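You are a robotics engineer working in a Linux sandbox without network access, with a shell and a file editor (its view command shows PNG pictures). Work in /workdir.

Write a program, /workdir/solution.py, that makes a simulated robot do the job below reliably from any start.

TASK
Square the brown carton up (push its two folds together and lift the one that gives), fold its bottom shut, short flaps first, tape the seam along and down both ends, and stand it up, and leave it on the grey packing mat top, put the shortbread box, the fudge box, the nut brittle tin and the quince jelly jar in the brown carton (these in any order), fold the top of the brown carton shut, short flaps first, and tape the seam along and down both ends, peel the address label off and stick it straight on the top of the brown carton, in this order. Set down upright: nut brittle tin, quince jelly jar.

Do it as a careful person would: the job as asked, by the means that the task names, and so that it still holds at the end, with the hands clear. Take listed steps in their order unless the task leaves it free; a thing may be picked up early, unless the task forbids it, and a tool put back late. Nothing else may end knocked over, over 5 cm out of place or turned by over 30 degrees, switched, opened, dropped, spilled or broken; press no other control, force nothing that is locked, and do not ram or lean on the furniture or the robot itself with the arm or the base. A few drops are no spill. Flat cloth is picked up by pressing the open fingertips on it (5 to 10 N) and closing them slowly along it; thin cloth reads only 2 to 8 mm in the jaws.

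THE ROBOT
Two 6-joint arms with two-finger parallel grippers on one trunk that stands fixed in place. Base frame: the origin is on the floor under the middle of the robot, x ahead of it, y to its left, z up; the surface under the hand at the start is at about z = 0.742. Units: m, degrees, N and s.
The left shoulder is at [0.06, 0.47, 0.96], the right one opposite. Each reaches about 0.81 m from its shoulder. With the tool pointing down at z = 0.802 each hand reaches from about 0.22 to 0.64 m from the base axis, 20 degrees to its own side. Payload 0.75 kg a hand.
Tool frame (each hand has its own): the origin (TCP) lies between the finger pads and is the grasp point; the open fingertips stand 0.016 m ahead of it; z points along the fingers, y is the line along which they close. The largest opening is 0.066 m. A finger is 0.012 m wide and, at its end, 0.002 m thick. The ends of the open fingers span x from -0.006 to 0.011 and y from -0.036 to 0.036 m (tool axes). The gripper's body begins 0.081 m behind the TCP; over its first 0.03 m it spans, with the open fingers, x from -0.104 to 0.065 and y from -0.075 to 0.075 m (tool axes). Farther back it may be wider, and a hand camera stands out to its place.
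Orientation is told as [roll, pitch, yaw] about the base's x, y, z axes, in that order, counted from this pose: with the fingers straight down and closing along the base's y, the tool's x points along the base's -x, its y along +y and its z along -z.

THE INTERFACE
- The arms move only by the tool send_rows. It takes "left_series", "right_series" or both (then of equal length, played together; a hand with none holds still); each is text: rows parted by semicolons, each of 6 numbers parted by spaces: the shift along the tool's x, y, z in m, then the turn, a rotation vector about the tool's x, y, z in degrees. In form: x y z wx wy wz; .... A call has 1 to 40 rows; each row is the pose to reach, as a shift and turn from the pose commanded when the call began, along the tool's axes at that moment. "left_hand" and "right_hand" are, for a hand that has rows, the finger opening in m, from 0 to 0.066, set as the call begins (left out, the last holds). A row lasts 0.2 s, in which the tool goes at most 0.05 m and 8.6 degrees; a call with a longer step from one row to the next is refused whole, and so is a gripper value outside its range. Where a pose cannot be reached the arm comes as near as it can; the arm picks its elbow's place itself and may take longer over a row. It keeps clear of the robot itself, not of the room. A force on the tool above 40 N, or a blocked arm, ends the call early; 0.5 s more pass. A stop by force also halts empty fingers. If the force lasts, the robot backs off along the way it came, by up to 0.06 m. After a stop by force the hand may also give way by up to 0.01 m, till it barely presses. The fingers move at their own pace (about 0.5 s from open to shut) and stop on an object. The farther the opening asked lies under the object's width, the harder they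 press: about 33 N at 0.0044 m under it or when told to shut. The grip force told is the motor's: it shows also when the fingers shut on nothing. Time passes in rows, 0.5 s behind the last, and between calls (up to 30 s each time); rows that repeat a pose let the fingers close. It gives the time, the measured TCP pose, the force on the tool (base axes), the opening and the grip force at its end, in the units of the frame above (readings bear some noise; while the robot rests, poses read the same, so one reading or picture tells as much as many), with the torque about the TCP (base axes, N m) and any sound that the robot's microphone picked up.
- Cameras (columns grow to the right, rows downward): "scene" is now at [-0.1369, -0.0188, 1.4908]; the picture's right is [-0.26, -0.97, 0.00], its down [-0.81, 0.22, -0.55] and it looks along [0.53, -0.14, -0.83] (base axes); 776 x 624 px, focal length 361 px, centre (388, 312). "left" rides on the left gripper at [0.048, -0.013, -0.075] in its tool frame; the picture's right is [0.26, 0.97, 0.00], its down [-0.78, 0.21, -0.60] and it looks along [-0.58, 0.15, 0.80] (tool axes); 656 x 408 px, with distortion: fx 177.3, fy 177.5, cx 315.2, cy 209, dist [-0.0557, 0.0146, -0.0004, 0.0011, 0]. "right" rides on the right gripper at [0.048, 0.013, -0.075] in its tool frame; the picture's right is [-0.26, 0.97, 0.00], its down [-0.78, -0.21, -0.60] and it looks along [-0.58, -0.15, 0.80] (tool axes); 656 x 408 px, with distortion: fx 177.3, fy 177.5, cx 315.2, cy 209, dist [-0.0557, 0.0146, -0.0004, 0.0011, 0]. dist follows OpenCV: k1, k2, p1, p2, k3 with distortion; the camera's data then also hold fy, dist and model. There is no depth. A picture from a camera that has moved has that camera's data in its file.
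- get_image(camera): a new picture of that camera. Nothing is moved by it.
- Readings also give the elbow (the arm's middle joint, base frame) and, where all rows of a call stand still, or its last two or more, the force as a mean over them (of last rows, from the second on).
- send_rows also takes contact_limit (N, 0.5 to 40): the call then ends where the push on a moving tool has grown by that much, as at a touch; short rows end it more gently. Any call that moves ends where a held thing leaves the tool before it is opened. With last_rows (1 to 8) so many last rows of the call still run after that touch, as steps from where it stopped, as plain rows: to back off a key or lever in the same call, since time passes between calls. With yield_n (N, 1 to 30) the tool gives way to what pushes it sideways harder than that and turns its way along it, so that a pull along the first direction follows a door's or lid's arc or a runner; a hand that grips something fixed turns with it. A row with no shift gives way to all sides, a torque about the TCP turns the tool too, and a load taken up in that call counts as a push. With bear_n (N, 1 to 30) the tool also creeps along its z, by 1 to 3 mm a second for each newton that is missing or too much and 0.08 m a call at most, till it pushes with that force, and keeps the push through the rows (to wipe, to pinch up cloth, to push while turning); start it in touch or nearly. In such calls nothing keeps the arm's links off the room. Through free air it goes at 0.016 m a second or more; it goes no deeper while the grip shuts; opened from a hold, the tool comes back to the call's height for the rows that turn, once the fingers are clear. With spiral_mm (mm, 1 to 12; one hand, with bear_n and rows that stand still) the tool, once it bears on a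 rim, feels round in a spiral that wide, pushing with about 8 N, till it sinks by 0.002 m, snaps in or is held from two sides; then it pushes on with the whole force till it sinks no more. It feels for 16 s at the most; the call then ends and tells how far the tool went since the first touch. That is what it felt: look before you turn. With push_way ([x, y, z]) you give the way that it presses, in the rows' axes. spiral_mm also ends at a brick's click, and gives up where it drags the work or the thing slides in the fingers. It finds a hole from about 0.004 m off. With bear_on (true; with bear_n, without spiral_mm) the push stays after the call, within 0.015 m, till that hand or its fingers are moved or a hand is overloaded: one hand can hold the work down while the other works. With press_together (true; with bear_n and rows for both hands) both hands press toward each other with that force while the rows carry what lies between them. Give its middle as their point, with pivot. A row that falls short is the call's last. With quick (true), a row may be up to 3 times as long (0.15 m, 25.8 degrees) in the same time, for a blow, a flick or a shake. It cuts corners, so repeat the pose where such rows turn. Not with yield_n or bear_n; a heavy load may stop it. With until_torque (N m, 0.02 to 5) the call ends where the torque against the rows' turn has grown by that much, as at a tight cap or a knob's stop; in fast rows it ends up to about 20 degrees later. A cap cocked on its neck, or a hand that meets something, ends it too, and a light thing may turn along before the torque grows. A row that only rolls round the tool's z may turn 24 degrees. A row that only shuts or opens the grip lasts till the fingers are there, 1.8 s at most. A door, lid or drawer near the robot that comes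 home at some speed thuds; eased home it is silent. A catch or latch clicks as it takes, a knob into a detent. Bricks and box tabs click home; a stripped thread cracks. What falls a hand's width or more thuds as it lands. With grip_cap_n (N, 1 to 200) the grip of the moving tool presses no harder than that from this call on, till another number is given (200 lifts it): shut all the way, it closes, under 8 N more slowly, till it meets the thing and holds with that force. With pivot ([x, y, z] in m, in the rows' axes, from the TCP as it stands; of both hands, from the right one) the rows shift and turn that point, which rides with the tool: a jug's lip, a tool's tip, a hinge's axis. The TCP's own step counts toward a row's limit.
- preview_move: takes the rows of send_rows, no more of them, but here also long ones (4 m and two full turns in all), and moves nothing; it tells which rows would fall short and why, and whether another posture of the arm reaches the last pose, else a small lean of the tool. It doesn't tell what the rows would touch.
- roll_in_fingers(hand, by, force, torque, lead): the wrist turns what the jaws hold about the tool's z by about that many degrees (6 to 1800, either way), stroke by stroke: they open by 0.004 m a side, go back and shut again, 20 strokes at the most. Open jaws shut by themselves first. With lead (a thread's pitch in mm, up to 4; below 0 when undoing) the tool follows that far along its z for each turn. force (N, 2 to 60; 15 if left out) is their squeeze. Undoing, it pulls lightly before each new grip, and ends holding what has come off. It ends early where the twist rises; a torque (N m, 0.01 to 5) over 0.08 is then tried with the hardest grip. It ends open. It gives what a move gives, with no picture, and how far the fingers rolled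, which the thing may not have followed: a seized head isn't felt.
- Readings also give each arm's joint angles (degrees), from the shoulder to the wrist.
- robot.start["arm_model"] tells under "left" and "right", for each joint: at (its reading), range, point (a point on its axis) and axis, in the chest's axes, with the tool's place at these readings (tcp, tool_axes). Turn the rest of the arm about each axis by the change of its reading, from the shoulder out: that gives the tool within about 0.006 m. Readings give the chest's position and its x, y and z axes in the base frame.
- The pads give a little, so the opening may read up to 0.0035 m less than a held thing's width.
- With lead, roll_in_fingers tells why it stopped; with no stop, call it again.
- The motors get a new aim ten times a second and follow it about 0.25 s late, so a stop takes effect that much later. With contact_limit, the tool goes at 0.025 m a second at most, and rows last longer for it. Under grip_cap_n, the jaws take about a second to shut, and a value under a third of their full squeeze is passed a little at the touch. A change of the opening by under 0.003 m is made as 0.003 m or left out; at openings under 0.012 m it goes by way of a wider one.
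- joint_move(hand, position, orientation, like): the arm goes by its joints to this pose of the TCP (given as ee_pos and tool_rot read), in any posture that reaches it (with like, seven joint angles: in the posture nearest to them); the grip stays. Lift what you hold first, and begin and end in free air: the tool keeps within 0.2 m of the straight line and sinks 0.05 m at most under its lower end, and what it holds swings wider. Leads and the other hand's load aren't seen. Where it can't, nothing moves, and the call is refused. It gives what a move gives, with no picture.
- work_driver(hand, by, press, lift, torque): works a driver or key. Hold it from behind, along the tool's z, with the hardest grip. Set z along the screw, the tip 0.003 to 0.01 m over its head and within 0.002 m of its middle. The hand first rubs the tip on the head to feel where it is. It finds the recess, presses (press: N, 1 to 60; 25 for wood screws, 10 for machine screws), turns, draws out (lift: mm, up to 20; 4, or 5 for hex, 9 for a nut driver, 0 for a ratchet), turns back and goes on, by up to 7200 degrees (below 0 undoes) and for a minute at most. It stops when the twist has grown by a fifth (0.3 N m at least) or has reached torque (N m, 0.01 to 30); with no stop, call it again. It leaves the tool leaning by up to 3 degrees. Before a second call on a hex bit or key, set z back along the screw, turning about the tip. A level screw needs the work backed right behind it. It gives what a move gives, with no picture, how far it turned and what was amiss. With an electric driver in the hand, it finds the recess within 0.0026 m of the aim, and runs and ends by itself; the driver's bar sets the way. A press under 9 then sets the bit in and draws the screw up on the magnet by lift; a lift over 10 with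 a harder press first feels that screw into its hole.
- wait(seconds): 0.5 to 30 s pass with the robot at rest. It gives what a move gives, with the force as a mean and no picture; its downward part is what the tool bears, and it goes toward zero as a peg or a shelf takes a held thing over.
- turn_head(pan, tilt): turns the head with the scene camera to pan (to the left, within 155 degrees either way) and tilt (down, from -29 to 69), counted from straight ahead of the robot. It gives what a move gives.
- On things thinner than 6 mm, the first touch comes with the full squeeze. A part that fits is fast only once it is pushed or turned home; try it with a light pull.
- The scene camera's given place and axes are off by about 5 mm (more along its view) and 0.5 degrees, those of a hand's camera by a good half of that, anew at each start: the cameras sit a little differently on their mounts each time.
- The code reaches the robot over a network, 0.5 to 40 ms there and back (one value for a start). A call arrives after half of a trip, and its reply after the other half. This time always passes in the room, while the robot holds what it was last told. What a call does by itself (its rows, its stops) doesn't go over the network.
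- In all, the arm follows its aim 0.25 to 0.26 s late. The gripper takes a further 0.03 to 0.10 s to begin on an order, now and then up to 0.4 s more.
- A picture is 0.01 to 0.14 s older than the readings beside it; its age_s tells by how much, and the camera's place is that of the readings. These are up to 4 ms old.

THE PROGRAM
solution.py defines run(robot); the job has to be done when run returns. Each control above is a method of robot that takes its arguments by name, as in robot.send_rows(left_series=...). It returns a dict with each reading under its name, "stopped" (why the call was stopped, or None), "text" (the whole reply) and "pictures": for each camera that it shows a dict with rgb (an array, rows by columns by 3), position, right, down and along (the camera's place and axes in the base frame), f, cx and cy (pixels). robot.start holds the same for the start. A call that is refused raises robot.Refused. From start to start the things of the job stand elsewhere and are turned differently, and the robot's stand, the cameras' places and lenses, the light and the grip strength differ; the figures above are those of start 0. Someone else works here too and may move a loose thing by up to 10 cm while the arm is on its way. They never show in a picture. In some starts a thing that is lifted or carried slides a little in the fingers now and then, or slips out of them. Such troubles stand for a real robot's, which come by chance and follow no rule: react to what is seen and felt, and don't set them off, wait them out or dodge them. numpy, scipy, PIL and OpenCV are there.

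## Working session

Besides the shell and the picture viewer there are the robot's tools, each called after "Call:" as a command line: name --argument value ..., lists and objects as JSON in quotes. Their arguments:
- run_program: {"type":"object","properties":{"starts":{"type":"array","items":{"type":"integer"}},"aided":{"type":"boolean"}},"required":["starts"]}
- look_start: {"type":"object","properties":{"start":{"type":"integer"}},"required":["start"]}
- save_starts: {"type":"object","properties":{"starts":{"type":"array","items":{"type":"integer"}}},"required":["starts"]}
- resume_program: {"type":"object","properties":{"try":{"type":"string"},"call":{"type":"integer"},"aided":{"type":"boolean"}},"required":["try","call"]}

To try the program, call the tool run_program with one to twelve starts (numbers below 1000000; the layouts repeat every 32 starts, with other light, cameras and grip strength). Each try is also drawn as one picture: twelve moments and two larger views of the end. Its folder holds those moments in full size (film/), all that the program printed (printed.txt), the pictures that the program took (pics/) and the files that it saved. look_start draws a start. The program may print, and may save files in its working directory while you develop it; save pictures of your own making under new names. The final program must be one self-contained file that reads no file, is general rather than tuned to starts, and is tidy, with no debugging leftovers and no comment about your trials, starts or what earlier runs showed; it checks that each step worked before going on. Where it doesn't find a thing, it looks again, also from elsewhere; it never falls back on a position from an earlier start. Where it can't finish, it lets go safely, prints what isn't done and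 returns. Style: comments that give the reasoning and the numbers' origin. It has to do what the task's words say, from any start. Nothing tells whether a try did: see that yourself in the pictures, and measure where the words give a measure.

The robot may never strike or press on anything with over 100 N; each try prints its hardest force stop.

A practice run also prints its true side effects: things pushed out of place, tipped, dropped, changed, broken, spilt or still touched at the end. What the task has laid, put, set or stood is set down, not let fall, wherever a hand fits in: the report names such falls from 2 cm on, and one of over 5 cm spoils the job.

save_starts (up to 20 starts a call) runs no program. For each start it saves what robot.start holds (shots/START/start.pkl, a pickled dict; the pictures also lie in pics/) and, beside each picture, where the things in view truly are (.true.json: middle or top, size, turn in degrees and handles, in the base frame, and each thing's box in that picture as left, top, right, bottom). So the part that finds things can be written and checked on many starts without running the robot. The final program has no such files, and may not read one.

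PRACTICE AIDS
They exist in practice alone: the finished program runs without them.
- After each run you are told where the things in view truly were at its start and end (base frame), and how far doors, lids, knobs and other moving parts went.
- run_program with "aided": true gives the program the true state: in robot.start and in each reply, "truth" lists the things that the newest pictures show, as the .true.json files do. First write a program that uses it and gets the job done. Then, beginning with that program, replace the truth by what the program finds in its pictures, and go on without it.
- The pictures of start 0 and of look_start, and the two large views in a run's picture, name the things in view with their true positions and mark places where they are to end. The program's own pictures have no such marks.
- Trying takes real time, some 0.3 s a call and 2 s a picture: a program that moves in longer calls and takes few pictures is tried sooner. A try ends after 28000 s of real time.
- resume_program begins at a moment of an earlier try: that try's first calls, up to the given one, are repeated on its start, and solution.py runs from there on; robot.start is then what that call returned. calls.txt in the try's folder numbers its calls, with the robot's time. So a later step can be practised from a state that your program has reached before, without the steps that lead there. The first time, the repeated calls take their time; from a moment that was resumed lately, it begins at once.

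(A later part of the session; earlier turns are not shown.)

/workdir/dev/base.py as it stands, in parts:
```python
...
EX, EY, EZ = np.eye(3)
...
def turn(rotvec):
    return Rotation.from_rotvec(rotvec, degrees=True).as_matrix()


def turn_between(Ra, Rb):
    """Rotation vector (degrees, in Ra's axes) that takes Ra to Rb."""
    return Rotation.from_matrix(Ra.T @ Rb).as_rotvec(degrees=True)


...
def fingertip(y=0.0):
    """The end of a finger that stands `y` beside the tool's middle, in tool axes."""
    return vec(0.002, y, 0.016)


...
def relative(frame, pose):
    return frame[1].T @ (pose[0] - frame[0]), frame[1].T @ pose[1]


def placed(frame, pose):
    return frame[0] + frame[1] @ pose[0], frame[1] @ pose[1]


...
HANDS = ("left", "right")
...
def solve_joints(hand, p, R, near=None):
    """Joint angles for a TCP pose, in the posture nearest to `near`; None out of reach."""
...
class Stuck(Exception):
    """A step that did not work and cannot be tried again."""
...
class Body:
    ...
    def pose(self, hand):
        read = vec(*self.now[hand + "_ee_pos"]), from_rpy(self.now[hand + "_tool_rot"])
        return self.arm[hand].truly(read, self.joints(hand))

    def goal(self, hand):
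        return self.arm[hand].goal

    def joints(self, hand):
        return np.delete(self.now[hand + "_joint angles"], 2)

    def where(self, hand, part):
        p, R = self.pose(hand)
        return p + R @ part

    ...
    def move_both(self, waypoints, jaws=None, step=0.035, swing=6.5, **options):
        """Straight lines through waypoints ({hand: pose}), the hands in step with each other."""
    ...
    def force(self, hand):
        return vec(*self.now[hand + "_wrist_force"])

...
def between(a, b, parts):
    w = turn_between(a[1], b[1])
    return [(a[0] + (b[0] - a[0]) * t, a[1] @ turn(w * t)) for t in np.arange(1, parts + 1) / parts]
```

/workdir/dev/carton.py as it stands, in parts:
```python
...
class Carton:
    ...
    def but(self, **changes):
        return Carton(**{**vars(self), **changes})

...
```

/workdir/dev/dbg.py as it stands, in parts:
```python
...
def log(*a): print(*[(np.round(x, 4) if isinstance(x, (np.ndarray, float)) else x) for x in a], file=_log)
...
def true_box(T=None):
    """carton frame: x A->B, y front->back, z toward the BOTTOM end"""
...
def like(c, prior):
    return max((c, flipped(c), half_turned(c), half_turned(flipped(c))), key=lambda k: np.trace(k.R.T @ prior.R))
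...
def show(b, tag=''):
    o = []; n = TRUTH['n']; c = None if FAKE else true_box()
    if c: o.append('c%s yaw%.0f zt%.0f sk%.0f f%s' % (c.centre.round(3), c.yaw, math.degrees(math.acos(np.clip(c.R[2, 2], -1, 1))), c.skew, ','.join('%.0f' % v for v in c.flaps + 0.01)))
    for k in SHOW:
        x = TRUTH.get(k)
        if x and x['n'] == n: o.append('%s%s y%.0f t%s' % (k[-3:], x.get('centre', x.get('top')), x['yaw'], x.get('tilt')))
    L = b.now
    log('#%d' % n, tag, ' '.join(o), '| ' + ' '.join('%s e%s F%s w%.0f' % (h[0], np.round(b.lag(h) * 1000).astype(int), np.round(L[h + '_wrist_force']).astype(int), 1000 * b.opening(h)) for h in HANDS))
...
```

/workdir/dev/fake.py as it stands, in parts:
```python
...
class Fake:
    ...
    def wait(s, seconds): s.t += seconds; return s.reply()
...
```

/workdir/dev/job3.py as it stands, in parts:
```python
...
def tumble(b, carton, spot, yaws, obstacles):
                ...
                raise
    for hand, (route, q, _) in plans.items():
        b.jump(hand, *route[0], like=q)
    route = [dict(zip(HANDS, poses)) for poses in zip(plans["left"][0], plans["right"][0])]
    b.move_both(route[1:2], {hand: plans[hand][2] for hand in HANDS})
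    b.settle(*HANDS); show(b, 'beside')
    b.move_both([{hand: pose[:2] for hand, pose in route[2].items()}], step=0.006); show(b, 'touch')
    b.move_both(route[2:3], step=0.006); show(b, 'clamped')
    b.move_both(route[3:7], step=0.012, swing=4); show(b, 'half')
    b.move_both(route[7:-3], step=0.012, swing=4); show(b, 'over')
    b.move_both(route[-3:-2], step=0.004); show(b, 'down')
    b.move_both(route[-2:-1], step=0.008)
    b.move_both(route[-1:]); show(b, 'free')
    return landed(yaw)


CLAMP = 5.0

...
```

View /workdir/runs/046_start4/film.png

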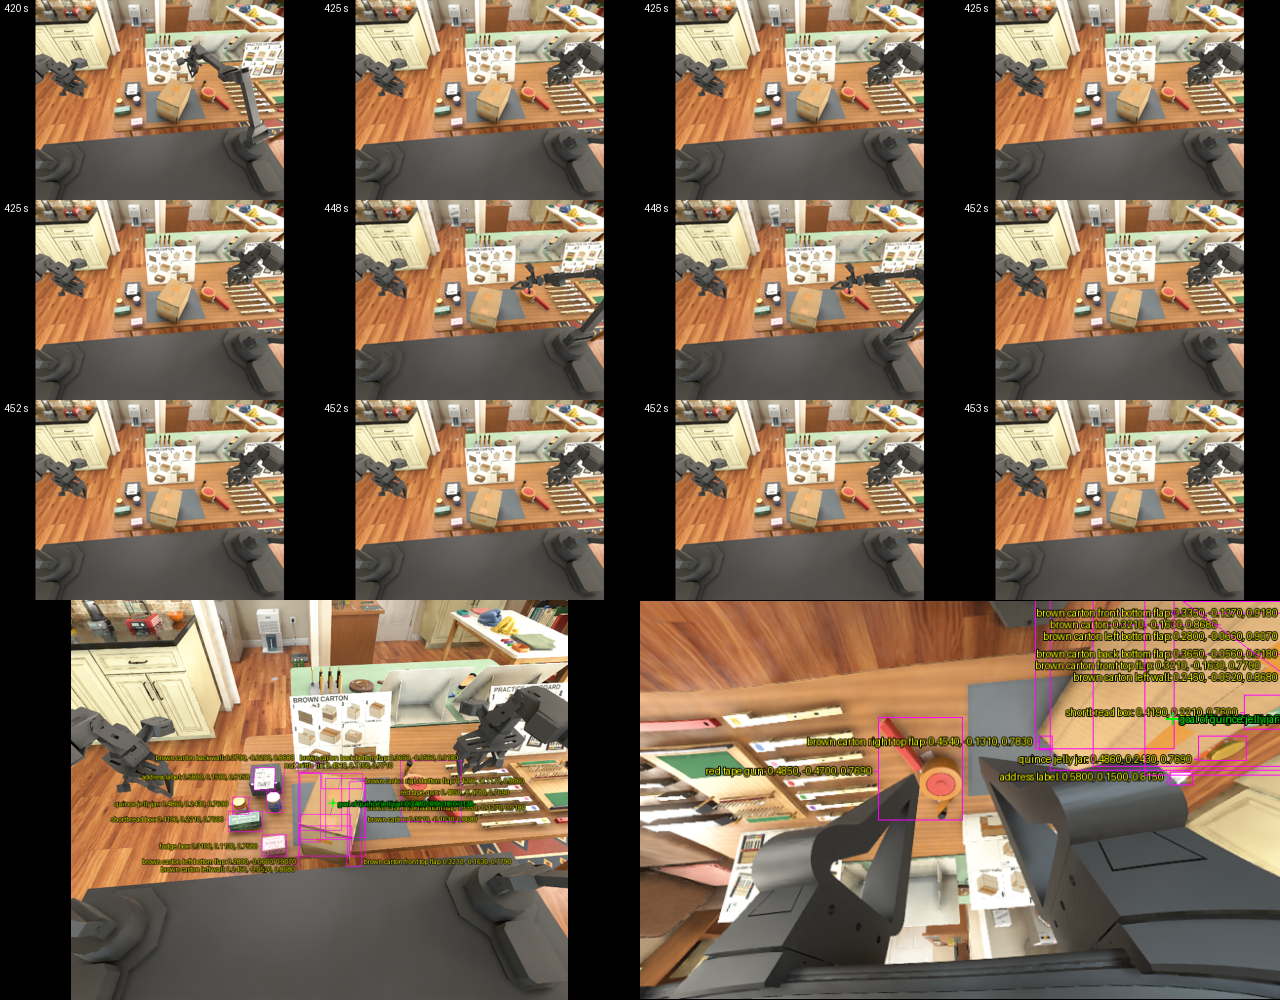

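```bash
cd /workdir; python3 - <<'EOF'
s=open('dev/job3.py').read()
s=s.replace("""    b.move_both(route[3:7], step=0.012, swing=4); show(b, 'half')
    b.move_both(route[7:-3], step=0.012, swing=4); show(b, 'over')
""","""    for w in route[3:-3]:
        b.move_both([w], step=0.006, swing=2); show(b, 'tip %s' % b.where('left', fingertip()).round(3))
""").replace("CLAMP = 5.0","CLAMP = 9.0")
open('dev/job3.py','w').write(s)
EOF
./mk job1 job2 job3 e18; python3 dev/fake.py 4
```

```text
fake 4 ok: calls 74 time 109
```

Call:
resume_program --try "045_start4" --call 347 --aided true

```text
start 4: the program ran to its end; ended at 465 s after 27 calls; force stops 0; side effects: none; picture: runs/047_start4/film.png
truly, at the start (base frame, m): grey packing mat top top [0.46, -0.16, 0.741], turned -90.0 degrees; shortbread box middle [0.419, 0.221, 0.76], turned -85.0 degrees; brown carton inside top [0.415, -0.085, 0.82], turned -90.0 degrees; fudge box middle [0.31, 0.113, 0.758], turned 94.0 degrees; nut brittle tin middle [0.491, 0.116, 0.771], turned -117.0 degrees; quince jelly jar middle [0.486, 0.243, 0.769], turned -96.0 degrees; address label middle [0.58, 0.15, 0.815], turned -90.0 degrees; brown carton left bottom flap middle [0.375, -0.05, 0.75], turned to 0.0 degrees (shut 90.0, open 0.0); brown carton front bottom flap middle [0.371, -0.085, 0.743], turned to 0.0 degrees (shut 90.0, open 0.0); brown carton back bottom flap middle [0.371, -0.235, 0.752], turned to 0.0 degrees (shut 90.0, open 0.0); brown carton left wall middle [0.46, -0.05, 0.75], turned to 2.0 degrees (shut 90.0, open 0.0); brown carton back wall middle [0.46, -0.235, 0.752], turned to 178.0 degrees (shut 90.0, open 0.0); label feeder middle [0.606, 0.15, 0.777], turned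 -90.0 degrees; brown carton left top flap middle [0.545, -0.05, 0.75], turned to 0.0 degrees (shut 90.0, open 0.0); brown carton front top flap middle [0.549, -0.085, 0.743], turned to 0.0 degrees (shut 90.0, open 0.0)
truly, at the end (base frame, m): brown carton middle [0.348, -0.173, 0.868], turned -21.0 degrees; shortbread box middle [0.419, 0.221, 0.76], turned -85.0 degrees; brown carton inside top [0.375, -0.102, 0.913], turned -21.0 degrees; fudge box middle [0.31, 0.113, 0.758], turned 94.0 degrees; nut brittle tin middle [0.491, 0.116, 0.771], turned -117.0 degrees; quince jelly jar middle [0.486, 0.243, 0.769], turned -96.0 degrees; address label middle [0.58, 0.15, 0.815], turned -90.0 degrees; brown carton front bottom flap middle [0.361, -0.138, 0.918], turned to 90.4 degrees (shut 90.0, open 0.0); brown carton right bottom flap middle [0.446, -0.128, 0.906], turned to 103.4 degrees (shut 90.0, open 0.0); red tape gun middle [0.485, -0.47, 0.769], turned 25.0 degrees; brown carton left bottom flap middle [0.306, -0.076, 0.907], turned to 101.4 degrees (shut 90.0, open 0.0); brown carton front top flap middle [0.348, -0.173, 0.779], turned to 0.5 degrees (shut 90.0, open 0.0); brown carton back bottom flap middle [0.391, -0.067, 0.918], turned to 90.8 degrees (shut 90.0, open 0.0); brown carton left wall middle [0.272, -0.062, 0.868], turned to 88.8 degrees (shut 90.0, open 0.0); brown carton back wall middle [0.405, -0.031, 0.868], turned to 91.2 degrees (shut 90.0, open 0.0); yellow dot key middle [0.321, -0.755, 0.749], turned 0.0 degrees
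truly, parts that move: brown carton left bottom flap turns from 90 (shut) to 0 (open) degrees: 0 at the start, 0 to 102.3 on the way, 101.4 at the end; brown carton front bottom flap turns from 90 (shut) to 0 (open) degrees: 0 at the start, 0 to 90.6 on the way, 90.4 at the end; brown carton back bottom flap turns from 90 (shut) to 0 (open) degrees: 0 at the start, 0 to 91 on the way, 90.8 at the end; brown carton left wall turns from 90 (shut) to 0 (open) degrees: 2 at the start, 2 to 88.9 on the way, 88.8 at the end; brown carton back wall turns from 90 (shut) to 0 (open) degrees: 178 at the start, 91.1 to 178 on the way, 91.2 at the end; brown carton left top flap turns from 90 (shut) to 0 (open) degrees: 0 at the start, 0 to 0 on the way, -0 at the end; brown carton front top flap turns from 90 (shut) to 0 (open) degrees: 0 at the start, 0 to 1 on the way, 0.5 at the end; brown carton back top flap turns from 90 (shut) to 0 (open) degrees: 1.9 at the start, 1.1 to 1.9 on the way, 1.1 at the end
```

```bash
cd /workdir; ./lg 70 210 | sed -E 's/ f[0-9,-]+ \|/ |/'
```

```text
== runs/047_start4
resumed /workdir/runs/045_start4/mark_H.pkl
#2 H c[.424 -.152 .868] yaw-33 zt0 sk89 | l e[1 0 -5] F[2 -2 2] w0 r e[1 1 -4] F[4 1 2] w45
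l roll_the_carton room 5 (0, 35, 80) [35 46 77 107 57 -28] <- q2 at 13/18
r roll_the_carton room 9 (180, 25, 50) [38 -10 161 2 -45 -54] 
#8 beside c[.424 -.152 .868] yaw-33 zt0 sk89 | l e[-1 0 0] F[-5 4 2] w40 r e[2 1 4] F[-2 -2 -5] w40
#9 touch c[.425 -.152 .868] yaw-33 zt0 sk89 | l e[4 2 1] F[-4 6 3] w40 r e[2 0 2] F[-3 -3 3] w40
#10 clamped c[.425 -.151 .868] yaw-34 zt0 sk89 | l e[4 2 1] F[1 10 3] w40 r e[3 0 2] F[-6 -9 4] w40
#11 tip [.467 -.075 .879] c[.425 -.147 .891] yaw-31 zt9 sk89 | l e[1 3 -6] F[12 2 -6] w40 r e[-1 2 2] F[-6 -8 -6] w40
#12 tip [.464 -.071 .892] c[.424 -.144 .904] yaw-30 zt19 sk89 | l e[-1 3 -7] F[7 5 -5] w40 r e[0 -1 2] F[-6 -7 -6] w40
#13 tip [.465 -.067 .908] c[.363 -.109 .874] yaw-29 zt5 sk89 | l e[2 1 0] F[5 7 -5] w40 r e[0 0 2] F[-5 -8 -4] w40
#14 tip [.464 -.062 .912] c[.365 -.108 .874] yaw-28 zt5 sk89 | l e[2 1 0] F[5 7 -5] w40 r e[1 0 3] F[-8 -10 3] w40
#15 tip [.463 -.057 .915] c[.367 -.107 .872] yaw-26 zt4 sk89 | l e[3 1 2] F[-3 13 0] w40 r e[0 0 3] F[-8 -9 2] w40
#16 tip [.463 -.052 .911] c[.37 -.105 .872] yaw-24 zt4 sk89 | l e[4 1 3] F[-3 14 0] w40 r e[1 0 3] F[-10 -10 2] w40
#17 tip [.462 -.047 .904] c[.373 -.102 .87] yaw-22 zt2 sk89 | l e[4 2 5] F[-4 13 0] w40 r e[3 -1 4] F[-8 -9 2] w40
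#18 tip [.462 -.044 .89] c[.375 -.101 .87] yaw-21 zt2 sk89 | l e[5 1 4] F[0 11 1] w40 r e[4 -2 4] F[-8 -9 2] w40
#19 tip [.461 -.04 .875] c[.377 -.099 .868] yaw-20 zt0 sk89 | l e[4 0 6] F[-5 15 2] w40 r e[6 -2 5] F[-8 -11 2] w40
#20 down c[.377 -.098 .869] yaw-20 zt1 sk89 | l e[3 2 2] F[-2 13 2] w40 r e[7 -2 5] F[-8 -10 3] w40
#22 free c[.376 -.102 .868] yaw-21 zt0 sk89 | l e[0 0 -5] F[-7 5 -1] w40 r e[2 0 3] F[0 1 -3] w40
#26 I1 c[.376 -.102 .868] yaw-21 zt0 sk89 | l e[0 0 -5] F[3 -1 2] w40 r e[-1 0 -8] F[1 1 -3] w40
MARK I1 call 374
STUCK I1
```

Call:
resume_program --try "047_start4" --call 374 --aided true

```text
start 4: the program ran to its end; ended at 506 s after 27 calls; force stops 0; side effects: none; picture: runs/048_start4/film.png
truly, at the start (base frame, m): grey packing mat top top [0.46, -0.16, 0.741], turned -90.0 degrees; shortbread box middle [0.419, 0.221, 0.76], turned -85.0 degrees; brown carton inside top [0.415, -0.085, 0.82], turned -90.0 degrees; fudge box middle [0.31, 0.113, 0.758], turned 94.0 degrees; nut brittle tin middle [0.491, 0.116, 0.771], turned -117.0 degrees; quince jelly jar middle [0.486, 0.243, 0.769], turned -96.0 degrees; address label middle [0.58, 0.15, 0.815], turned -90.0 degrees; brown carton left bottom flap middle [0.375, -0.05, 0.75], turned to 0.0 degrees (shut 90.0, open 0.0); brown carton front bottom flap middle [0.371, -0.085, 0.743], turned to 0.0 degrees (shut 90.0, open 0.0); brown carton back bottom flap middle [0.371, -0.235, 0.752], turned to 0.0 degrees (shut 90.0, open 0.0); brown carton left wall middle [0.46, -0.05, 0.75], turned to 2.0 degrees (shut 90.0, open 0.0); brown carton back wall middle [0.46, -0.235, 0.752], turned to 178.0 degrees (shut 90.0, open 0.0); label feeder middle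 [0.606, 0.15, 0.777], turned -90.0 degrees; brown carton left top flap middle [0.545, -0.05, 0.75], turned to 0.0 degrees (shut 90.0, open 0.0); brown carton front top flap middle [0.549, -0.085, 0.743], turned to 0.0 degrees (shut 90.0, open 0.0)
truly, at the end (base frame, m): brown carton middle [0.371, -0.182, 0.868], turned -21.0 degrees; shortbread box middle [0.419, 0.221, 0.76], turned -85.0 degrees; brown carton inside top [0.398, -0.111, 0.913], turned -21.0 degrees; fudge box middle [0.31, 0.113, 0.758], turned 94.0 degrees; nut brittle tin middle [0.491, 0.116, 0.771], turned -117.0 degrees; quince jelly jar middle [0.486, 0.243, 0.769], turned -96.0 degrees; address label middle [0.58, 0.15, 0.815], turned -90.0 degrees; brown carton front bottom flap middle [0.385, -0.147, 0.918], turned to 90.3 degrees (shut 90.0, open 0.0); red tape gun middle [0.485, -0.47, 0.769], turned 25.0 degrees; brown carton left bottom flap middle [0.33, -0.085, 0.907], turned to 101.2 degrees (shut 90.0, open 0.0); brown carton front top flap middle [0.371, -0.182, 0.779], turned to -0.1 degrees (shut 90.0, open 0.0); brown carton back bottom flap middle [0.415, -0.075, 0.918], turned to 90.6 degrees (shut 90.0, open 0.0); brown carton left wall middle [0.295, -0.071, 0.868], turned to 88.8 degrees (shut 90.0, open 0.0); yellow dot key middle [0.321, -0.755, 0.749], turned 0.0 degrees; brown carton back wall middle [0.428, -0.04, 0.868], turned to 91.2 degrees (shut 90.0, open 0.0); blue dot key middle [0.38, -0.755, 0.749], turned 0.0 degrees
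truly, parts that move: brown carton left bottom flap turns from 90 (shut) to 0 (open) degrees: 0 at the start, 0 to 102.3 on the way, 101.2 at the end; brown carton front bottom flap turns from 90 (shut) to 0 (open) degrees: 0 at the start, 0 to 90.6 on the way, 90.3 at the end; brown carton back bottom flap turns from 90 (shut) to 0 (open) degrees: 0 at the start, 0 to 91 on the way, 90.6 at the end; brown carton left wall turns from 90 (shut) to 0 (open) degrees: 2 at the start, 2 to 88.9 on the way, 88.8 at the end; brown carton back wall turns from 90 (shut) to 0 (open) degrees: 178 at the start, 91.1 to 178 on the way, 91.2 at the end; brown carton left top flap turns from 90 (shut) to 0 (open) degrees: 0 at the start, 0 to 0 on the way, 0 at the end; brown carton front top flap turns from 90 (shut) to 0 (open) degrees: 0 at the start, -0.5 to 1 on the way, -0.1 at the end; brown carton back top flap turns from 90 (shut) to 0 (open) degrees: 1.9 at the start, 0.9 to 1.9 on the way, 0.9 at the end
```

```bash
cd /workdir; ./lg 70 210 | sed -E 's/ f[0-9,-]+ \|/ |/'
```

```text
== runs/048_start4
resumed /workdir/runs/047_start4/mark_I1.pkl
#2 H c[.376 -.102 .868] yaw-21 zt0 sk89 | l e[0 -1 -5] F[2 -2 2] w40 r e[-1 0 -7] F[-1 0 -3] w40
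l roll_the_carton room 6 (180, 25, 80) [35 32 107 -61 -62 -46] <- q2 at 13/18
r roll_the_carton room 10 (180, 25, 50) [37 -9 160 -17 -46 -44] 
#8 beside c[.376 -.102 .868] yaw-21 zt0 sk89 | l e[2 -2 3] F[0 1 -5] w40 r e[0 -1 0] F[2 1 2] w40
#9 touch c[.376 -.102 .868] yaw-21 zt0 sk89 | l e[2 -1 3] F[-3 4 2] w40 r e[0 0 1] F[-2 -2 2] w40
#10 clamped c[.376 -.102 .868] yaw-21 zt0 sk89 | l e[2 -1 3] F[0 9 3] w40 r e[0 1 0] F[-5 -10 1] w40
#11 tip [.408 -.028 .885] c[.38 -.104 .891] yaw-19 zt9 sk89 | l e[-2 0 0] F[3 8 -6] w40 r e[-3 1 0] F[-5 -8 -7] w40
#12 tip [.414 -.03 .9] c[.386 -.106 .906] yaw-19 zt19 sk89 | l e[-2 -1 1] F[3 8 -5] w40 r e[-2 0 0] F[-4 -7 -6] w40
#13 tip [.419 -.031 .909] c[.393 -.108 .915] yaw-19 zt29 sk89 | l e[-2 -1 2] F[3 8 -5] w40 r e[-2 -1 0] F[-3 -8 -5] w40
#14 tip [.426 -.032 .916] c[.386 -.104 .868] yaw-22 zt0 sk89 | l e[0 0 4] F[-1 11 2] w40 r e[-3 1 3] F[-7 -9 -1] w40
#15 tip [.432 -.035 .918] c[.388 -.105 .868] yaw-20 zt0 sk89 | l e[0 -2 5] F[-2 12 2] w40 r e[-3 0 1] F[-7 -8 3] w40
#16 tip [.439 -.036 .914] c[.394 -.106 .868] yaw-19 zt0 sk89 | l e[1 -1 5] F[-3 14 1] w40 r e[-2 1 3] F[-10 -9 2] w40
#17 tip [.449 -.036 .909] c[.4 -.105 .868] yaw-19 zt0 sk89 | l e[5 1 9] F[-4 15 2] w40 r e[-1 3 7] F[-9 -10 7] w40
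#18 tip [.454 -.04 .893] c[.4 -.106 .868] yaw-20 zt0 sk89 | l e[3 -1 7] F[-5 13 2] w40 r e[2 -1 2] F[-8 -10 2] w40
#19 tip [.46 -.042 .875] c[.4 -.107 .868] yaw-20 zt0 sk89 | l e[2 -1 6] F[-6 14 2] w40 r e[2 -1 3] F[-8 -10 2] w40
#20 down c[.4 -.106 .868] yaw-20 zt0 sk89 | l e[3 -1 10] F[-2 12 2] w40 r e[3 -1 3] F[-8 -8 3] w40
#22 free c[.4 -.111 .868] yaw-21 zt0 sk89 | l e[1 0 4] F[2 -2 -4] w40 r e[-2 -1 1] F[-1 0 -4] w40
#26 I1 c[.4 -.111 .868] yaw-21 zt0 sk89 | l e[1 -1 -5] F[3 -1 0] w40 r e[0 0 -8] F[1 0 -3] w40
MARK I1 call 401
STUCK I1
```

```bash
cd /workdir; python3 - <<'EOF'
s=open('dev/job3.py').read()
s=s.replace("""        b.move_both([w], step=0.006, swing=2); show(b, 'tip %s' % b.where('left', fingertip()).round(3))
""","""        for ps in zip(*[between(b.goal(h), w[h], 3) for h in HANDS]):
            b.move_both([{h: (*p, w[h][2]) for h, p in zip(HANDS, ps)}])
            if not FAKE:
                t = like(true_box(), carton.but(R=b.pose('left')[1] @ route[2]['left'][1].T @ carton.R))
                log('#%d t%.1f z%.3f zt%.0f' % (b.robot.n, b.now['time_s'], t.centre[2], math.degrees(math.acos(t.R[2, 2]))), *[(1000 * t.R.T @ (b.where(h, fingertip(y)) - t.centre)).round() for h in HANDS for y in (-0.021, 0.021)], b.force('left').round(), b.force('right').round())
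                if np.linalg.norm(turn_between(t.R, b.pose('left')[1] @ route[2]['left'][1].T @ carton.R)) > 20: raise Stuck('slipped')
""")
open('dev/job3.py','w').write(s)
EOF
./mk job1 job2 job3 e18; python3 dev/fake.py 4
```

```text
fake 4 ok: calls 110 time 116
```

Call:
resume_program --try "048_start4" --call 401 --aided true

```text
start 4: the program ran to its end; ended at 530 s after 24 calls; force stops 0; side effects: parcel is still touched; parcel back is still touched; parcel left top is still touched; picture: runs/049_start4/film.png
truly, at the start (base frame, m): grey packing mat top top [0.46, -0.16, 0.741], turned -90.0 degrees; shortbread box middle [0.419, 0.221, 0.76], turned -85.0 degrees; brown carton inside top [0.415, -0.085, 0.82], turned -90.0 degrees; fudge box middle [0.31, 0.113, 0.758], turned 94.0 degrees; nut brittle tin middle [0.491, 0.116, 0.771], turned -117.0 degrees; quince jelly jar middle [0.486, 0.243, 0.769], turned -96.0 degrees; address label middle [0.58, 0.15, 0.815], turned -90.0 degrees; brown carton left bottom flap middle [0.375, -0.05, 0.75], turned to 0.0 degrees (shut 90.0, open 0.0); brown carton front bottom flap middle [0.371, -0.085, 0.743], turned to 0.0 degrees (shut 90.0, open 0.0); brown carton back bottom flap middle [0.371, -0.235, 0.752], turned to 0.0 degrees (shut 90.0, open 0.0); brown carton left wall middle [0.46, -0.05, 0.75], turned to 2.0 degrees (shut 90.0, open 0.0); brown carton back wall middle [0.46, -0.235, 0.752], turned to 178.0 degrees (shut 90.0, open 0.0); label feeder middle [0.606, 0.15, 0.777], turned -90.0 degrees; brown carton left top flap middle [0.545, -0.05, 0.75], turned to 0.0 degrees (shut 90.0, open 0.0); brown carton front top flap middle [0.549, -0.085, 0.743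], turned to 0.0 degrees (shut 90.0, open 0.0)
truly, at the end (base frame, m): brown carton middle [0.314, -0.16, 0.901], turned -20.0 degrees; grey packing mat top top [0.46, -0.16, 0.741], turned -90.0 degrees; shortbread box middle [0.419, 0.221, 0.76], turned -85.0 degrees; brown carton inside top [0.357, -0.094, 0.942], turned -20.0 degrees; fudge box middle [0.31, 0.113, 0.758], turned 94.0 degrees; nut brittle tin middle [0.491, 0.116, 0.771], turned -117.0 degrees; quince jelly jar middle [0.486, 0.243, 0.769], turned -96.0 degrees; address label middle [0.58, 0.15, 0.815], turned -90.0 degrees; brown carton back wall middle [0.369, -0.016, 0.9], turned to 91.1 degrees (shut 90.0, open 0.0); brown carton back bottom flap middle [0.375, -0.059, 0.946], turned to 90.5 degrees (shut 90.0, open 0.0); brown carton front bottom flap middle [0.346, -0.131, 0.947], turned to 90.2 degrees (shut 90.0, open 0.0); brown carton back top flap middle [0.335, -0.005, 0.819], turned to 1.3 degrees (shut 90.0, open 0.0); brown carton front top flap middle [0.281, -0.148, 0.819], turned to -0.2 degrees (shut 90.0, open 0.0); brown carton left bottom flap middle [0.292, -0.071, 0.966], turned to 100.9 degrees (shut 90.0, open 0.0); brown carton left wall middle [0.245, -0.053, 0.945], turned to 89.0 degrees (shut 90.0, open 0.0); brown carton right top flap middle [0.406, -0.111, 0.778], turned to 0.8 degrees (shut 90.0, open 0.0)
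truly, parts that move: brown carton left bottom flap turns from 90 (shut) to 0 (open) degrees: 0 at the start, 0 to 101.4 on the way, 100.9 at the end; brown carton front bottom flap turns from 90 (shut) to 0 (open) degrees: 0 at the start, 0 to 90.4 on the way, 90.2 at the end; brown carton back bottom flap turns from 90 (shut) to 0 (open) degrees: 0 at the start, 0 to 90.8 on the way, 90.5 at the end; brown carton left wall turns from 90 (shut) to 0 (open) degrees: 2 at the start, 2 to 89 on the way, 89 at the end; brown carton back wall turns from 90 (shut) to 0 (open) degrees: 178 at the start, 91.1 to 178 on the way, 91.1 at the end; brown carton left top flap turns from 90 (shut) to 0 (open) degrees: 0 at the start, 0 to 0 on the way, -0 at the end; brown carton front top flap turns from 90 (shut) to 0 (open) degrees: 0 at the start, -0.7 to 0.5 on the way, -0.2 at the end; brown carton right bottom flap turns from 90 (shut) to 0 (open) degrees: 103.4 at the start, 103.2 to 103.4 on the way, 103.2 at the end
```

```bash
cd /workdir; ./lg 70 210 | sed -E 's/ f[0-9,-]+ \|/ |/; s/([0-9])\.( |\])/\1\2/g'
```

```text
== runs/049_start4
#2 H c[.323 -.084 .868] yaw-20 zt0 sk89 | l e[0 0 0] F[2 -2 1] w40 r e[0 0 0] F[0 0 -3] w40
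l roll_the_carton room 6 (180, 25, 80) [38 25 121 -54 -64 -54] <- q2 at 13/18
r roll_the_carton room 2 (180, 35, 50) [67 -18 159 42 -36 -82] <- step at 7/18
#8 beside c[.323 -.085 .868] yaw-20 zt0 sk89 | l e[0 -1 2] F[0 0 -5] w40 r e[0 1 -1] F[0 1 0] w40
#9 touch c[.323 -.084 .868] yaw-20 zt0 sk89 | l e[2 0 2] F[-4 3 3] w40 r e[0 0 -1] F[-1 -3 2] w40
#10 clamped c[.324 -.084 .868] yaw-19 zt0 sk89 | l e[2 0 2] F[1 11 6] w40 r e[-1 2 -3] F[-5 -11 -2] w40
#11 t520.2 z.872 zt2 [-3 81 -30] [5 81 11] [10 -81 10] [-18 -81 -21] [2 9 -5] [-4 -8 -6]
#12 t521.0 z.882 zt4 [-3 81 -30] [5 81 11] [8 -81 9] [-21 -81 -22] [3 10 -6] [-4 -9 -5]
#13 t521.7 z.891 zt8 [-3 81 -30] [6 81 11] [10 -81 9] [-18 -81 -22] [2 8 -5] [-4 -9 -5]
#14 t522.4 z.895 zt11 [-3 81 -30] [6 81 11] [11 -81 10] [-17 -81 -21] [3 9 -4] [-4 -9 -6]
#15 t523.3 z.900 zt14 [-3 81 -29] [6 81 12] [11 -81 10] [-17 -81 -21] [2 7 -5] [-4 -8 -6]
#16 t524.0 z.904 zt18 [-3 81 -30] [6 81 11] [11 -81 9] [-17 -81 -22] [2 8 -5] [-2 -8 -6]
#17 t524.8 z.907 zt21 [-2 81 -30] [6 81 11] [12 -81 10] [-17 -81 -21] [3 8 -5] [-3 -7 -6]
#18 t525.5 z.910 zt25 [-2 81 -30] [6 81 12] [11 -81 9] [-17 -81 -22] [3 8 -6] [-2 -8 -7]
#19 t526.2 z.914 zt28 [-2 81 -29] [6 81 12] [13 -81 8] [-15 -81 -23] [3 8 -5] [-4 -9 -5]
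#20 t527.0 z.919 zt31 [-2 81 -29] [6 81 12] [13 -81 4] [-15 -81 -27] [-1 10 .] [-4 -9 -2]
#21 t527.7 z.901 zt24 [9 81 .] [25 81 39] [33 -81 31] [-. -81 5] [-2 10 1] [-6 -10 -.]
#22 t528.6 z.900 zt24 [11 82 6] [30 82 44] [38 -81 34] [3 -81 11] [-2 10 2] [-8 -9 1]
#23 t529.4 z.900 zt24 [14 81 8] [35 82 44] [43 -81 34] [7 -80 13] [-1 12 2] [-8 -10 1]
#24 t530.1 z.900 zt24 [17 81 11] [40 82 47] [47 -81 35] [10 -81 17] [-2 11 2] [-7 -9 .]
STUCK slipped
```

```bash
cd /workdir; cp dev/job3.py tmp/job3_keep.py; python3 - <<'EOF'
s=open('dev/job3.py').read()
s=s.replace("""    for w in route[3:-3]:
""","""    for dz in (0.01,) * 9 + (-0.03,) * 3:
        b.move_both([{h: (b.goal(h)[0] + dz * EZ, None, route[2][h][2]) for h in HANDS}], step=0.005); show(b, 'lift')
    for w in route[3:-3]:
""")
open('dev/job3.py','w').write(s)
EOF
./mk job1 job2 job3 e18; python3 dev/fake.py 4
```

```text
fake 4 ok: calls 134 time 148
```

Call:
resume_program --try "045_start4" --call 347 --aided true

```text
start 4: the program ran to its end; ended at 458 s after 29 calls; force stops 0; side effects: parcel is still touched; parcel back is still touched; picture: runs/050_start4/film.png
truly, at the start (base frame, m): grey packing mat top top [0.46, -0.16, 0.741], turned -90.0 degrees; shortbread box middle [0.419, 0.221, 0.76], turned -85.0 degrees; brown carton inside top [0.415, -0.085, 0.82], turned -90.0 degrees; fudge box middle [0.31, 0.113, 0.758], turned 94.0 degrees; nut brittle tin middle [0.491, 0.116, 0.771], turned -117.0 degrees; quince jelly jar middle [0.486, 0.243, 0.769], turned -96.0 degrees; address label middle [0.58, 0.15, 0.815], turned -90.0 degrees; brown carton left bottom flap middle [0.375, -0.05, 0.75], turned to 0.0 degrees (shut 90.0, open 0.0); brown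 carton front bottom flap middle [0.371, -0.085, 0.743], turned to 0.0 degrees (shut 90.0, open 0.0); brown carton back bottom flap middle [0.371, -0.235, 0.752], turned to 0.0 degrees (shut 90.0, open 0.0); brown carton left wall middle [0.46, -0.05, 0.75], turned to 2.0 degrees (shut 90.0, open 0.0); brown carton back wall middle [0.46, -0.235, 0.752], turned to 178.0 degrees (shut 90.0, open 0.0); label feeder middle [0.606, 0.15, 0.777], turned -90.0 degrees; brown carton left top flap middle [0.545, -0.05, 0.75], turned to 0.0 degrees (shut 90.0, open 0.0); brown carton front top flap middle [0.549, -0.085, 0.743], turned to 0.0 degrees (shut 90.0, open 0.0)
truly, at the end (base frame, m): brown carton middle [0.374, -0.204, 0.872], turned -29.0 degrees; shortbread box middle [0.419, 0.221, 0.76], turned -85.0 degrees; brown carton inside top [0.412, -0.136, 0.914], turned -29.0 degrees; fudge box middle [0.31, 0.113, 0.758], turned 94.0 degrees; nut brittle tin middle [0.491, 0.116, 0.771], turned -117.0 degrees; quince jelly jar middle [0.486, 0.243, 0.769], turned -96.0 degrees; address label middle [0.58, 0.15, 0.815], turned -90.0 degrees; brown carton back wall middle [0.452, -0.071, 0.868], turned to 91.1 degrees (shut 90.0, open 0.0); brown carton front bottom flap middle [0.394, -0.169, 0.921], turned to 90.4 degrees (shut 90.0, open 0.0); brown carton back bottom flap middle [0.434, -0.103, 0.919], turned to 90.8 degrees (shut 90.0, open 0.0); brown carton left bottom flap middle [0.348, -0.101, 0.909], turned to 101.4 degrees (shut 90.0, open 0.0); brown carton back top flap middle [0.45, -0.074, 0.779], turned to 1.2 degrees (shut 90.0, open 0.0); brown carton front top flap middle [0.374, -0.205, 0.783], turned to 0.7 degrees (shut 90.0, open 0.0); brown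 carton left wall middle [0.316, -0.083, 0.87], turned to 88.9 degrees (shut 90.0, open 0.0); brown carton left top flap middle [0.315, -0.084, 0.785], turned to -0.0 degrees (shut 90.0, open 0.0); label feeder middle [0.606, 0.15, 0.777], turned -90.0 degrees
truly, parts that move: brown carton left bottom flap turns from 90 (shut) to 0 (open) degrees: 0 at the start, 0 to 102.3 on the way, 101.4 at the end; brown carton front bottom flap turns from 90 (shut) to 0 (open) degrees: 0 at the start, 0 to 90.6 on the way, 90.4 at the end; brown carton back bottom flap turns from 90 (shut) to 0 (open) degrees: 0 at the start, 0 to 91 on the way, 90.8 at the end; brown carton left wall turns from 90 (shut) to 0 (open) degrees: 2 at the start, 2 to 88.9 on the way, 88.9 at the end; brown carton back wall turns from 90 (shut) to 0 (open) degrees: 178 at the start, 91.1 to 178 on the way, 91.1 at the end; brown carton left top flap turns from 90 (shut) to 0 (open) degrees: 0 at the start, 0 to 0 on the way, -0 at the end; brown carton front top flap turns from 90 (shut) to 0 (open) degrees: 0 at the start, 0 to 1 on the way, 0.7 at the end; brown carton back top flap turns from 90 (shut) to 0 (open) degrees: 1.9 at the start, 0.9 to 1.9 on the way, 1.2 at the end
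```

```bash
cd /workdir; ./lg 70 210 | sed -E 's/ f[0-9,-]+ \|/ |/; s/([0-9])\.( |\])/\1\2/g'
```

```text
== runs/050_start4
resumed /workdir/runs/045_start4/mark_H.pkl
#2 H c[.424 -.152 .868] yaw-33 zt0 sk89 | l e[1 0 -5] F[2 -2 2] w0 r e[1 1 -4] F[4 1 2] w45
l roll_the_carton room 5 (0, 35, 80) [35 46 77 107 57 -28] <- q2 at 13/18
r roll_the_carton room 9 (180, 25, 50) [38 -10 161 2 -45 -54] 
#6 beside c[.424 -.152 .868] yaw-33 zt0 sk89 | l e[-1 0 0] F[-5 5 4] w40 r e[-1 0 -1] F[0 2 1] w40
#7 touch c[.423 -.153 .868] yaw-33 zt0 sk89 | l e[1 1 1] F[-5 5 3] w40 r e[0 -1 -1] F[-3 -3 3] w40
#8 clamped c[.424 -.153 .868] yaw-33 zt0 sk89 | l e[2 1 0] F[1 10 4] w40 r e[0 0 -1] F[-4 -9 4] w40
#9 lift c[.421 -.152 .876] yaw-33 zt0 sk89 | l e[-1 2 -2] F[10 1 -5] w40 r e[-2 0 -3] F[-2 -4 -10] w40
#10 lift c[.421 -.152 .886] yaw-33 zt1 sk89 | l e[-1 2 -1] F[10 1 -5] w40 r e[-2 0 -3] F[-1 -5 -9] w40
#11 lift c[.421 -.152 .896] yaw-33 zt1 sk89 | l e[-1 2 -2] F[10 1 -5] w40 r e[-2 0 -3] F[-1 -5 -8] w40
#12 lift c[.421 -.152 .906] yaw-33 zt0 sk89 | l e[-1 2 -2] F[10 2 -4] w40 r e[-3 0 -3] F[-1 -4 -8] w40
#13 lift c[.42 -.152 .916] yaw-33 zt1 sk89 | l e[-1 2 -2] F[11 2 -5] w40 r e[-3 0 -2] F[-1 -5 -7] w40
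#14 lift c[.419 -.152 .924] yaw-33 zt1 sk89 | l e[-2 2 -5] F[6 6 -4] w40 r e[-4 0 -4] F[-4 -6 -8] w40
#15 lift c[.42 -.153 .935] yaw-33 zt1 sk89 | l e[-2 1 -3] F[9 5 -3] w40 r e[-3 -1 -4] F[-5 -7 -8] w40
#16 lift c[.42 -.153 .945] yaw-33 zt0 sk89 | l e[-2 1 -2] F[10 2 -4] w40 r e[-3 -1 -3] F[-4 -8 -7] w40
#17 lift c[.42 -.153 .956] yaw-33 zt0 sk89 | l e[-2 1 -2] F[10 1 -3] w40 r e[-3 -1 -3] F[-3 -7 -7] w40
#18 lift c[.42 -.152 .927] yaw-34 zt1 sk89 | l e[-1 1 -2] F[-2 11 2] w40 r e[-4 0 -2] F[-4 -6 3] w40
#19 lift c[.42 -.153 .897] yaw-34 zt1 sk89 | l e[-2 1 -1] F[-2 11 1] w40 r e[-4 -1 -1] F[-5 -7 4] w40
#20 lift c[.421 -.152 .869] yaw-34 zt1 sk89 | l e[0 1 1] F[-1 11 5] w40 r e[-3 0 0] F[-8 -9 4] w40
#21 t452.4 z.876 zt2 [4 83 10] [-5 84 -31] [13 -80 3] [-14 -80 -28] [11 2 -4] [-7 -8 -7]
#22 t453.1 z.881 zt5 [4 84 10] [-5 83 -31] [8 -80 11] [-20 -80 -20] [12 1 -6] [-6 -7 -5]
#23 t453.9 z.890 zt8 [4 84 10] [-5 84 -31] [8 -80 12] [-20 -80 -20] [9 2 -6] [-7 -7 -6]
#24 t454.7 z.896 zt11 [4 84 10] [-5 84 -31] [9 -80 9] [-19 -80 -22] [11 1 -7] [-5 -8 -6]
#25 t455.4 z.899 zt15 [4 83 10] [-5 83 -31] [8 -80 11] [-20 -80 -20] [10 3 -6] [-5 -8 -5]
#26 t456.1 z.904 zt18 [5 84 10] [-4 83 -31] [9 -81 10] [-19 -80 -21] [9 3 -5] [-4 -7 -4]
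#27 t456.8 z.910 zt21 [5 84 10] [-4 83 -31] [10 -81 7] [-18 -81 -25] [6 5 -5] [-4 -8 -4]
#28 t457.5 z.888 zt11 [9 84 39] [-9 83 1] [12 -81 30] [-23 -80 6] [6 6 -5] [-4 -7 -4]
#29 t458.2 z.870 zt1 [24 85 57] [-3 84 25] [27 -80 48] [-12 -80 34] [4 6 -4] [-4 -7 -4]
STUCK slipped
```

```bash
cd /workdir; cp tmp/job3_keep.py dev/job3.py; python3 - <<'EOF'
s=open('dev/job3.py').read()
s=s.replace("""    for w in route[3:-3]:
        for ps in zip(*[between(b.goal(h), w[h], 3) for h in HANDS]):
""","""    b.move_both(route[3:5], step=0.006, swing=2); show(b, '20')
    for k in range(3): b.wait(8); show(b, 'held')
    for w in route[5:-3]:
        for ps in zip(*[between(b.goal(h), w[h], 10) for h in HANDS]):
""").replace("b.force('left').round(), b.force('right').round())","b.force('left').round(), b.force('right').round(), *[(b.joints(h) - solve_joints(h, *b.arm[h].command, b.joints(h))).round(1) for h in HANDS], b.arm['right'].way.round().astype(int))")
open('dev/job3.py','w').write(s)
EOF
./mk job1 job2 job3 e18; python3 dev/fake.py 4
```

```text
fake 4 ok: calls 204 time 230
```

Call:
resume_program --try "045_start4" --call 347 --aided true

```text
start 4: the program ran to its end; ended at 469 s after 18 calls; force stops 0; side effects: parcel is still touched; parcel back is still touched; picture: runs/051_start4/film.png
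truly, at the start (base frame, m): grey packing mat top top [0.46, -0.16, 0.741], turned -90.0 degrees; shortbread box middle [0.419, 0.221, 0.76], turned -85.0 degrees; brown carton inside top [0.415, -0.085, 0.82], turned -90.0 degrees; fudge box middle [0.31, 0.113, 0.758], turned 94.0 degrees; nut brittle tin middle [0.491, 0.116, 0.771], turned -117.0 degrees; quince jelly jar middle [0.486, 0.243, 0.769], turned -96.0 degrees; address label middle [0.58, 0.15, 0.815], turned -90.0 degrees; brown carton left bottom flap middle [0.375, -0.05, 0.75], turned to 0.0 degrees (shut 90.0, open 0.0); brown carton front bottom flap middle [0.371, -0.085, 0.743], turned to 0.0 degrees (shut 90.0, open 0.0); brown carton back bottom flap middle [0.371, -0.235, 0.752], turned to 0.0 degrees (shut 90.0, open 0.0); brown carton left wall middle [0.46, -0.05, 0.75], turned to 2.0 degrees (shut 90.0, open 0.0); brown carton back wall middle [0.46, -0.235, 0.752], turned to 178.0 degrees (shut 90.0, open 0.0); label feeder middle [0.606, 0.15, 0.777], turned -90.0 degrees; brown carton left top flap middle [0.545, -0.05, 0.75], turned to 0.0 degrees (shut 90.0, open 0.0); brown carton front top flap middle [0.549, -0.085, 0.743], turned to 0.0 degrees (shut 90.0, open 0.0)
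truly, at the end (base frame, m): brown carton middle [0.364, -0.199, 0.872], turned -29.0 degrees; shortbread box middle [0.419, 0.221, 0.76], turned -85.0 degrees; brown carton inside top [0.402, -0.131, 0.915], turned -29.0 degrees; fudge box middle [0.31, 0.113, 0.758], turned 94.0 degrees; nut brittle tin middle [0.491, 0.116, 0.771], turned -117.0 degrees; quince jelly jar middle [0.486, 0.243, 0.769], turned -96.0 degrees; address label middle [0.58, 0.15, 0.815], turned -90.0 degrees; brown carton back wall middle [0.441, -0.066, 0.869], turned to 91.3 degrees (shut 90.0, open 0.0); brown carton front bottom flap middle [0.383, -0.165, 0.921], turned to 90.3 degrees (shut 90.0, open 0.0); brown carton back bottom flap middle [0.423, -0.098, 0.92], turned to 90.7 degrees (shut 90.0, open 0.0); brown carton left bottom flap middle [0.337, -0.097, 0.909], turned to 101.4 degrees (shut 90.0, open 0.0); brown carton back top flap middle [0.439, -0.068, 0.78], turned to 1.2 degrees (shut 90.0, open 0.0); brown carton front top flap middle [0.364, -0.201, 0.783], turned to 0.6 degrees (shut 90.0, open 0.0); brown carton left wall middle [0.304, -0.079, 0.87], turned to 88.7 degrees (shut 90.0, open 0.0); brown carton left top flap middle [0.304, -0.08, 0.785], turned to -0.0 degrees (shut 90.0, open 0.0); label feeder middle [0.606, 0.15, 0.777], turned -90.0 degrees
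truly, parts that move: brown carton left bottom flap turns from 90 (shut) to 0 (open) degrees: 0 at the start, 0 to 102.3 on the way, 101.4 at the end; brown carton front bottom flap turns from 90 (shut) to 0 (open) degrees: 0 at the start, 0 to 90.6 on the way, 90.3 at the end; brown carton back bottom flap turns from 90 (shut) to 0 (open) degrees: 0 at the start, 0 to 91 on the way, 90.7 at the end; brown carton left wall turns from 90 (shut) to 0 (open) degrees: 2 at the start, 2 to 88.9 on the way, 88.7 at the end; brown carton back wall turns from 90 (shut) to 0 (open) degrees: 178 at the start, 91.1 to 178 on the way, 91.3 at the end; brown carton left top flap turns from 90 (shut) to 0 (open) degrees: 0 at the start, 0 to 0 on the way, -0 at the end; brown carton front top flap turns from 90 (shut) to 0 (open) degrees: 0 at the start, 0 to 1 on the way, 0.6 at the end; brown carton back top flap turns from 90 (shut) to 0 (open) degrees: 1.9 at the start, 1.1 to 1.9 on the way, 1.2 at the end
```

```bash
cd /workdir; ./lg 30 250 | sed -E 's/ f[0-9,-]+ \|/ |/; s/([0-9])\.( |\])/\1\2/g'
```

```text
== runs/051_start4
resumed /workdir/runs/045_start4/mark_H.pkl
#2 H c[.424 -.152 .868] yaw-33 zt0 sk89 | l e[1 0 -5] F[2 -2 2] w0 r e[1 1 -4] F[4 1 2] w45
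l roll_the_carton room 5 (0, 35, 80) [35 46 77 107 57 -28] <- q2 at 13/18
r roll_the_carton room 9 (180, 25, 50) [38 -10 161 2 -45 -54] 
#6 beside c[.424 -.152 .868] yaw-33 zt0 sk89 | l e[0 0 0] F[-5 3 3] w40 r e[0 -1 0] F[2 0 3] w40
#7 touch c[.424 -.153 .868] yaw-33 zt0 sk89 | l e[2 1 1] F[-5 5 3] w40 r e[0 -1 0] F[-4 -3 4] w40
#8 clamped c[.424 -.152 .868] yaw-34 zt0 sk89 | l e[3 1 1] F[3 10 2] w40 r e[1 0 -2] F[-6 -9 3] w40
#9 20 c[.425 -.146 .905] yaw-30 zt19 sk89 | l e[-2 2 -4] F[9 4 -5] w40 r e[-3 0 -2] F[-5 -8 -6] w40
#10 held c[.426 -.145 .908] yaw-30 zt19 sk89 | l e[-1 2 -2] F[7 5 -5] w40 r e[-1 0 1] F[-4 -7 -5] w40
#11 held c[.426 -.144 .91] yaw-30 zt19 sk89 | l e[0 3 0] F[7 6 -3] w40 r e[0 0 2] F[-5 -7 -3] w40
#12 held c[.427 -.144 .912] yaw-30 zt18 sk89 | l e[1 3 2] F[7 6 -3] w40 r e[1 0 3] F[-4 -7 -2] w40
#13 t465.0 z.910 zt19 [5 84 10] [-3 83 -31] [9 -81 7] [-19 -80 -24] [6 5 -4] [-4 -5 -5] [-3.9 2.2 .8 . -.5 -.9] [-.4 1.4 1.1 .6 .3 -.8] [-1 -1 -1 -1 1 1]
#14 t465.8 z.909 zt21 [5 84 10] [-3 84 -31] [9 -81 8] [-18 -80 -24] [4 6 -5] [-4 -6 -4] [-3.8 2.5 1 .1 -.4 -.8] [-.6 1.4 1 .3 .5 -.7] [-1 -1 -1 -1 1 1]
#15 t466.7 z.910 zt22 [5 84 10] [-3 83 -31] [9 -80 7] [-19 -80 -25] [4 6 -4] [-4 -8 -6] [-3.8 2.6 .8 -.3 -.4 -.6] [-.6 1.6 1.2 .4 .2 -.6] [-1 -1 -1 -1 1 1]
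#16 t467.4 z.912 zt22 [5 84 10] [-3 83 -31] [9 -80 7] [-19 -80 -25] [9 2 -6] [-4 -7 -5] [-3.8 2.7 .7 -.4 -.4 -.6] [-.7 1.3 1.1 -. .8 -.4] [-1 -1 -1 -1 1 1]
#17 t468.1 z.913 zt24 [5 84 10] [-3 83 -31] [9 -80 6] [-19 -80 -25] [5 7 -5] [-4 -8 -5] [-3.7 2.7 .6 -.5 -.4 -.4] [-.8 1.4 1.1 -.2 .6 -.1] [-1 -1 -1 -1 1 1]
#18 t468.8 z.870 zt1 [37 84 54] [12 84 20] [39 -80 45] [. -80 27] [6 4 -4] [-3 -7 -5] [-3.7 2.5 .6 -.7 -.4 -.1] [-.9 1.5 1.3 .1 .1 -.8] [-1 -1 -1 -1 1 1]
STUCK slipped
```

```bash
cd /workdir; cp tmp/job3_keep.py dev/job3.py; python3 - <<'EOF'
s=open('dev/job3.py').read()
s=s.replace("""    for w in route[3:-3]:
""","""    for dz in (0.04, 0.04, 0.015, 0.015, 0.015, 0.015, 0.02, -0.06, -0.06, -0.035):
        b.move_both([{h: (b.goal(h)[0] + dz * EZ, None, route[2][h][2]) for h in HANDS}], step=0.01); show(b, 'lift')
        if not FAKE and true_box().centre[2] < b.goal('left')[0][2] - 0.02: raise Stuck('fell')
    axis = across; c0 = carton.centre + 0.06 * EZ; g0 = {h: relative((carton.centre, np.eye(3)), route[2][h][:2]) for h in HANDS}
    for a in (0, 8, 16, 20, 24, 28, 32, 36, 45):
        b.move_both([{h: (*placed((c0, turn(a * axis)), g0[h]), route[2][h][2]) for h in HANDS}], step=0.01, swing=3); show(b, 'tilt %d' % a)
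        if not FAKE and true_box().centre[2] < c0[2] - 0.02: raise Stuck('fell')
    raise Stuck('end')
    for w in route[3:-3]:
""")
open('dev/job3.py','w').write(s)
EOF
./mk job1 job2 job3 e18; python3 dev/fake.py 4; tail -2 tmp/fake/log.txt
```

```text
fake 4 ok: calls 27 time 35
#28 tilt 45  | l e[-39 -28   5] F[0 1 0] w40 r e[-1  6  7] F[0 0 1] w40
STUCK end
```

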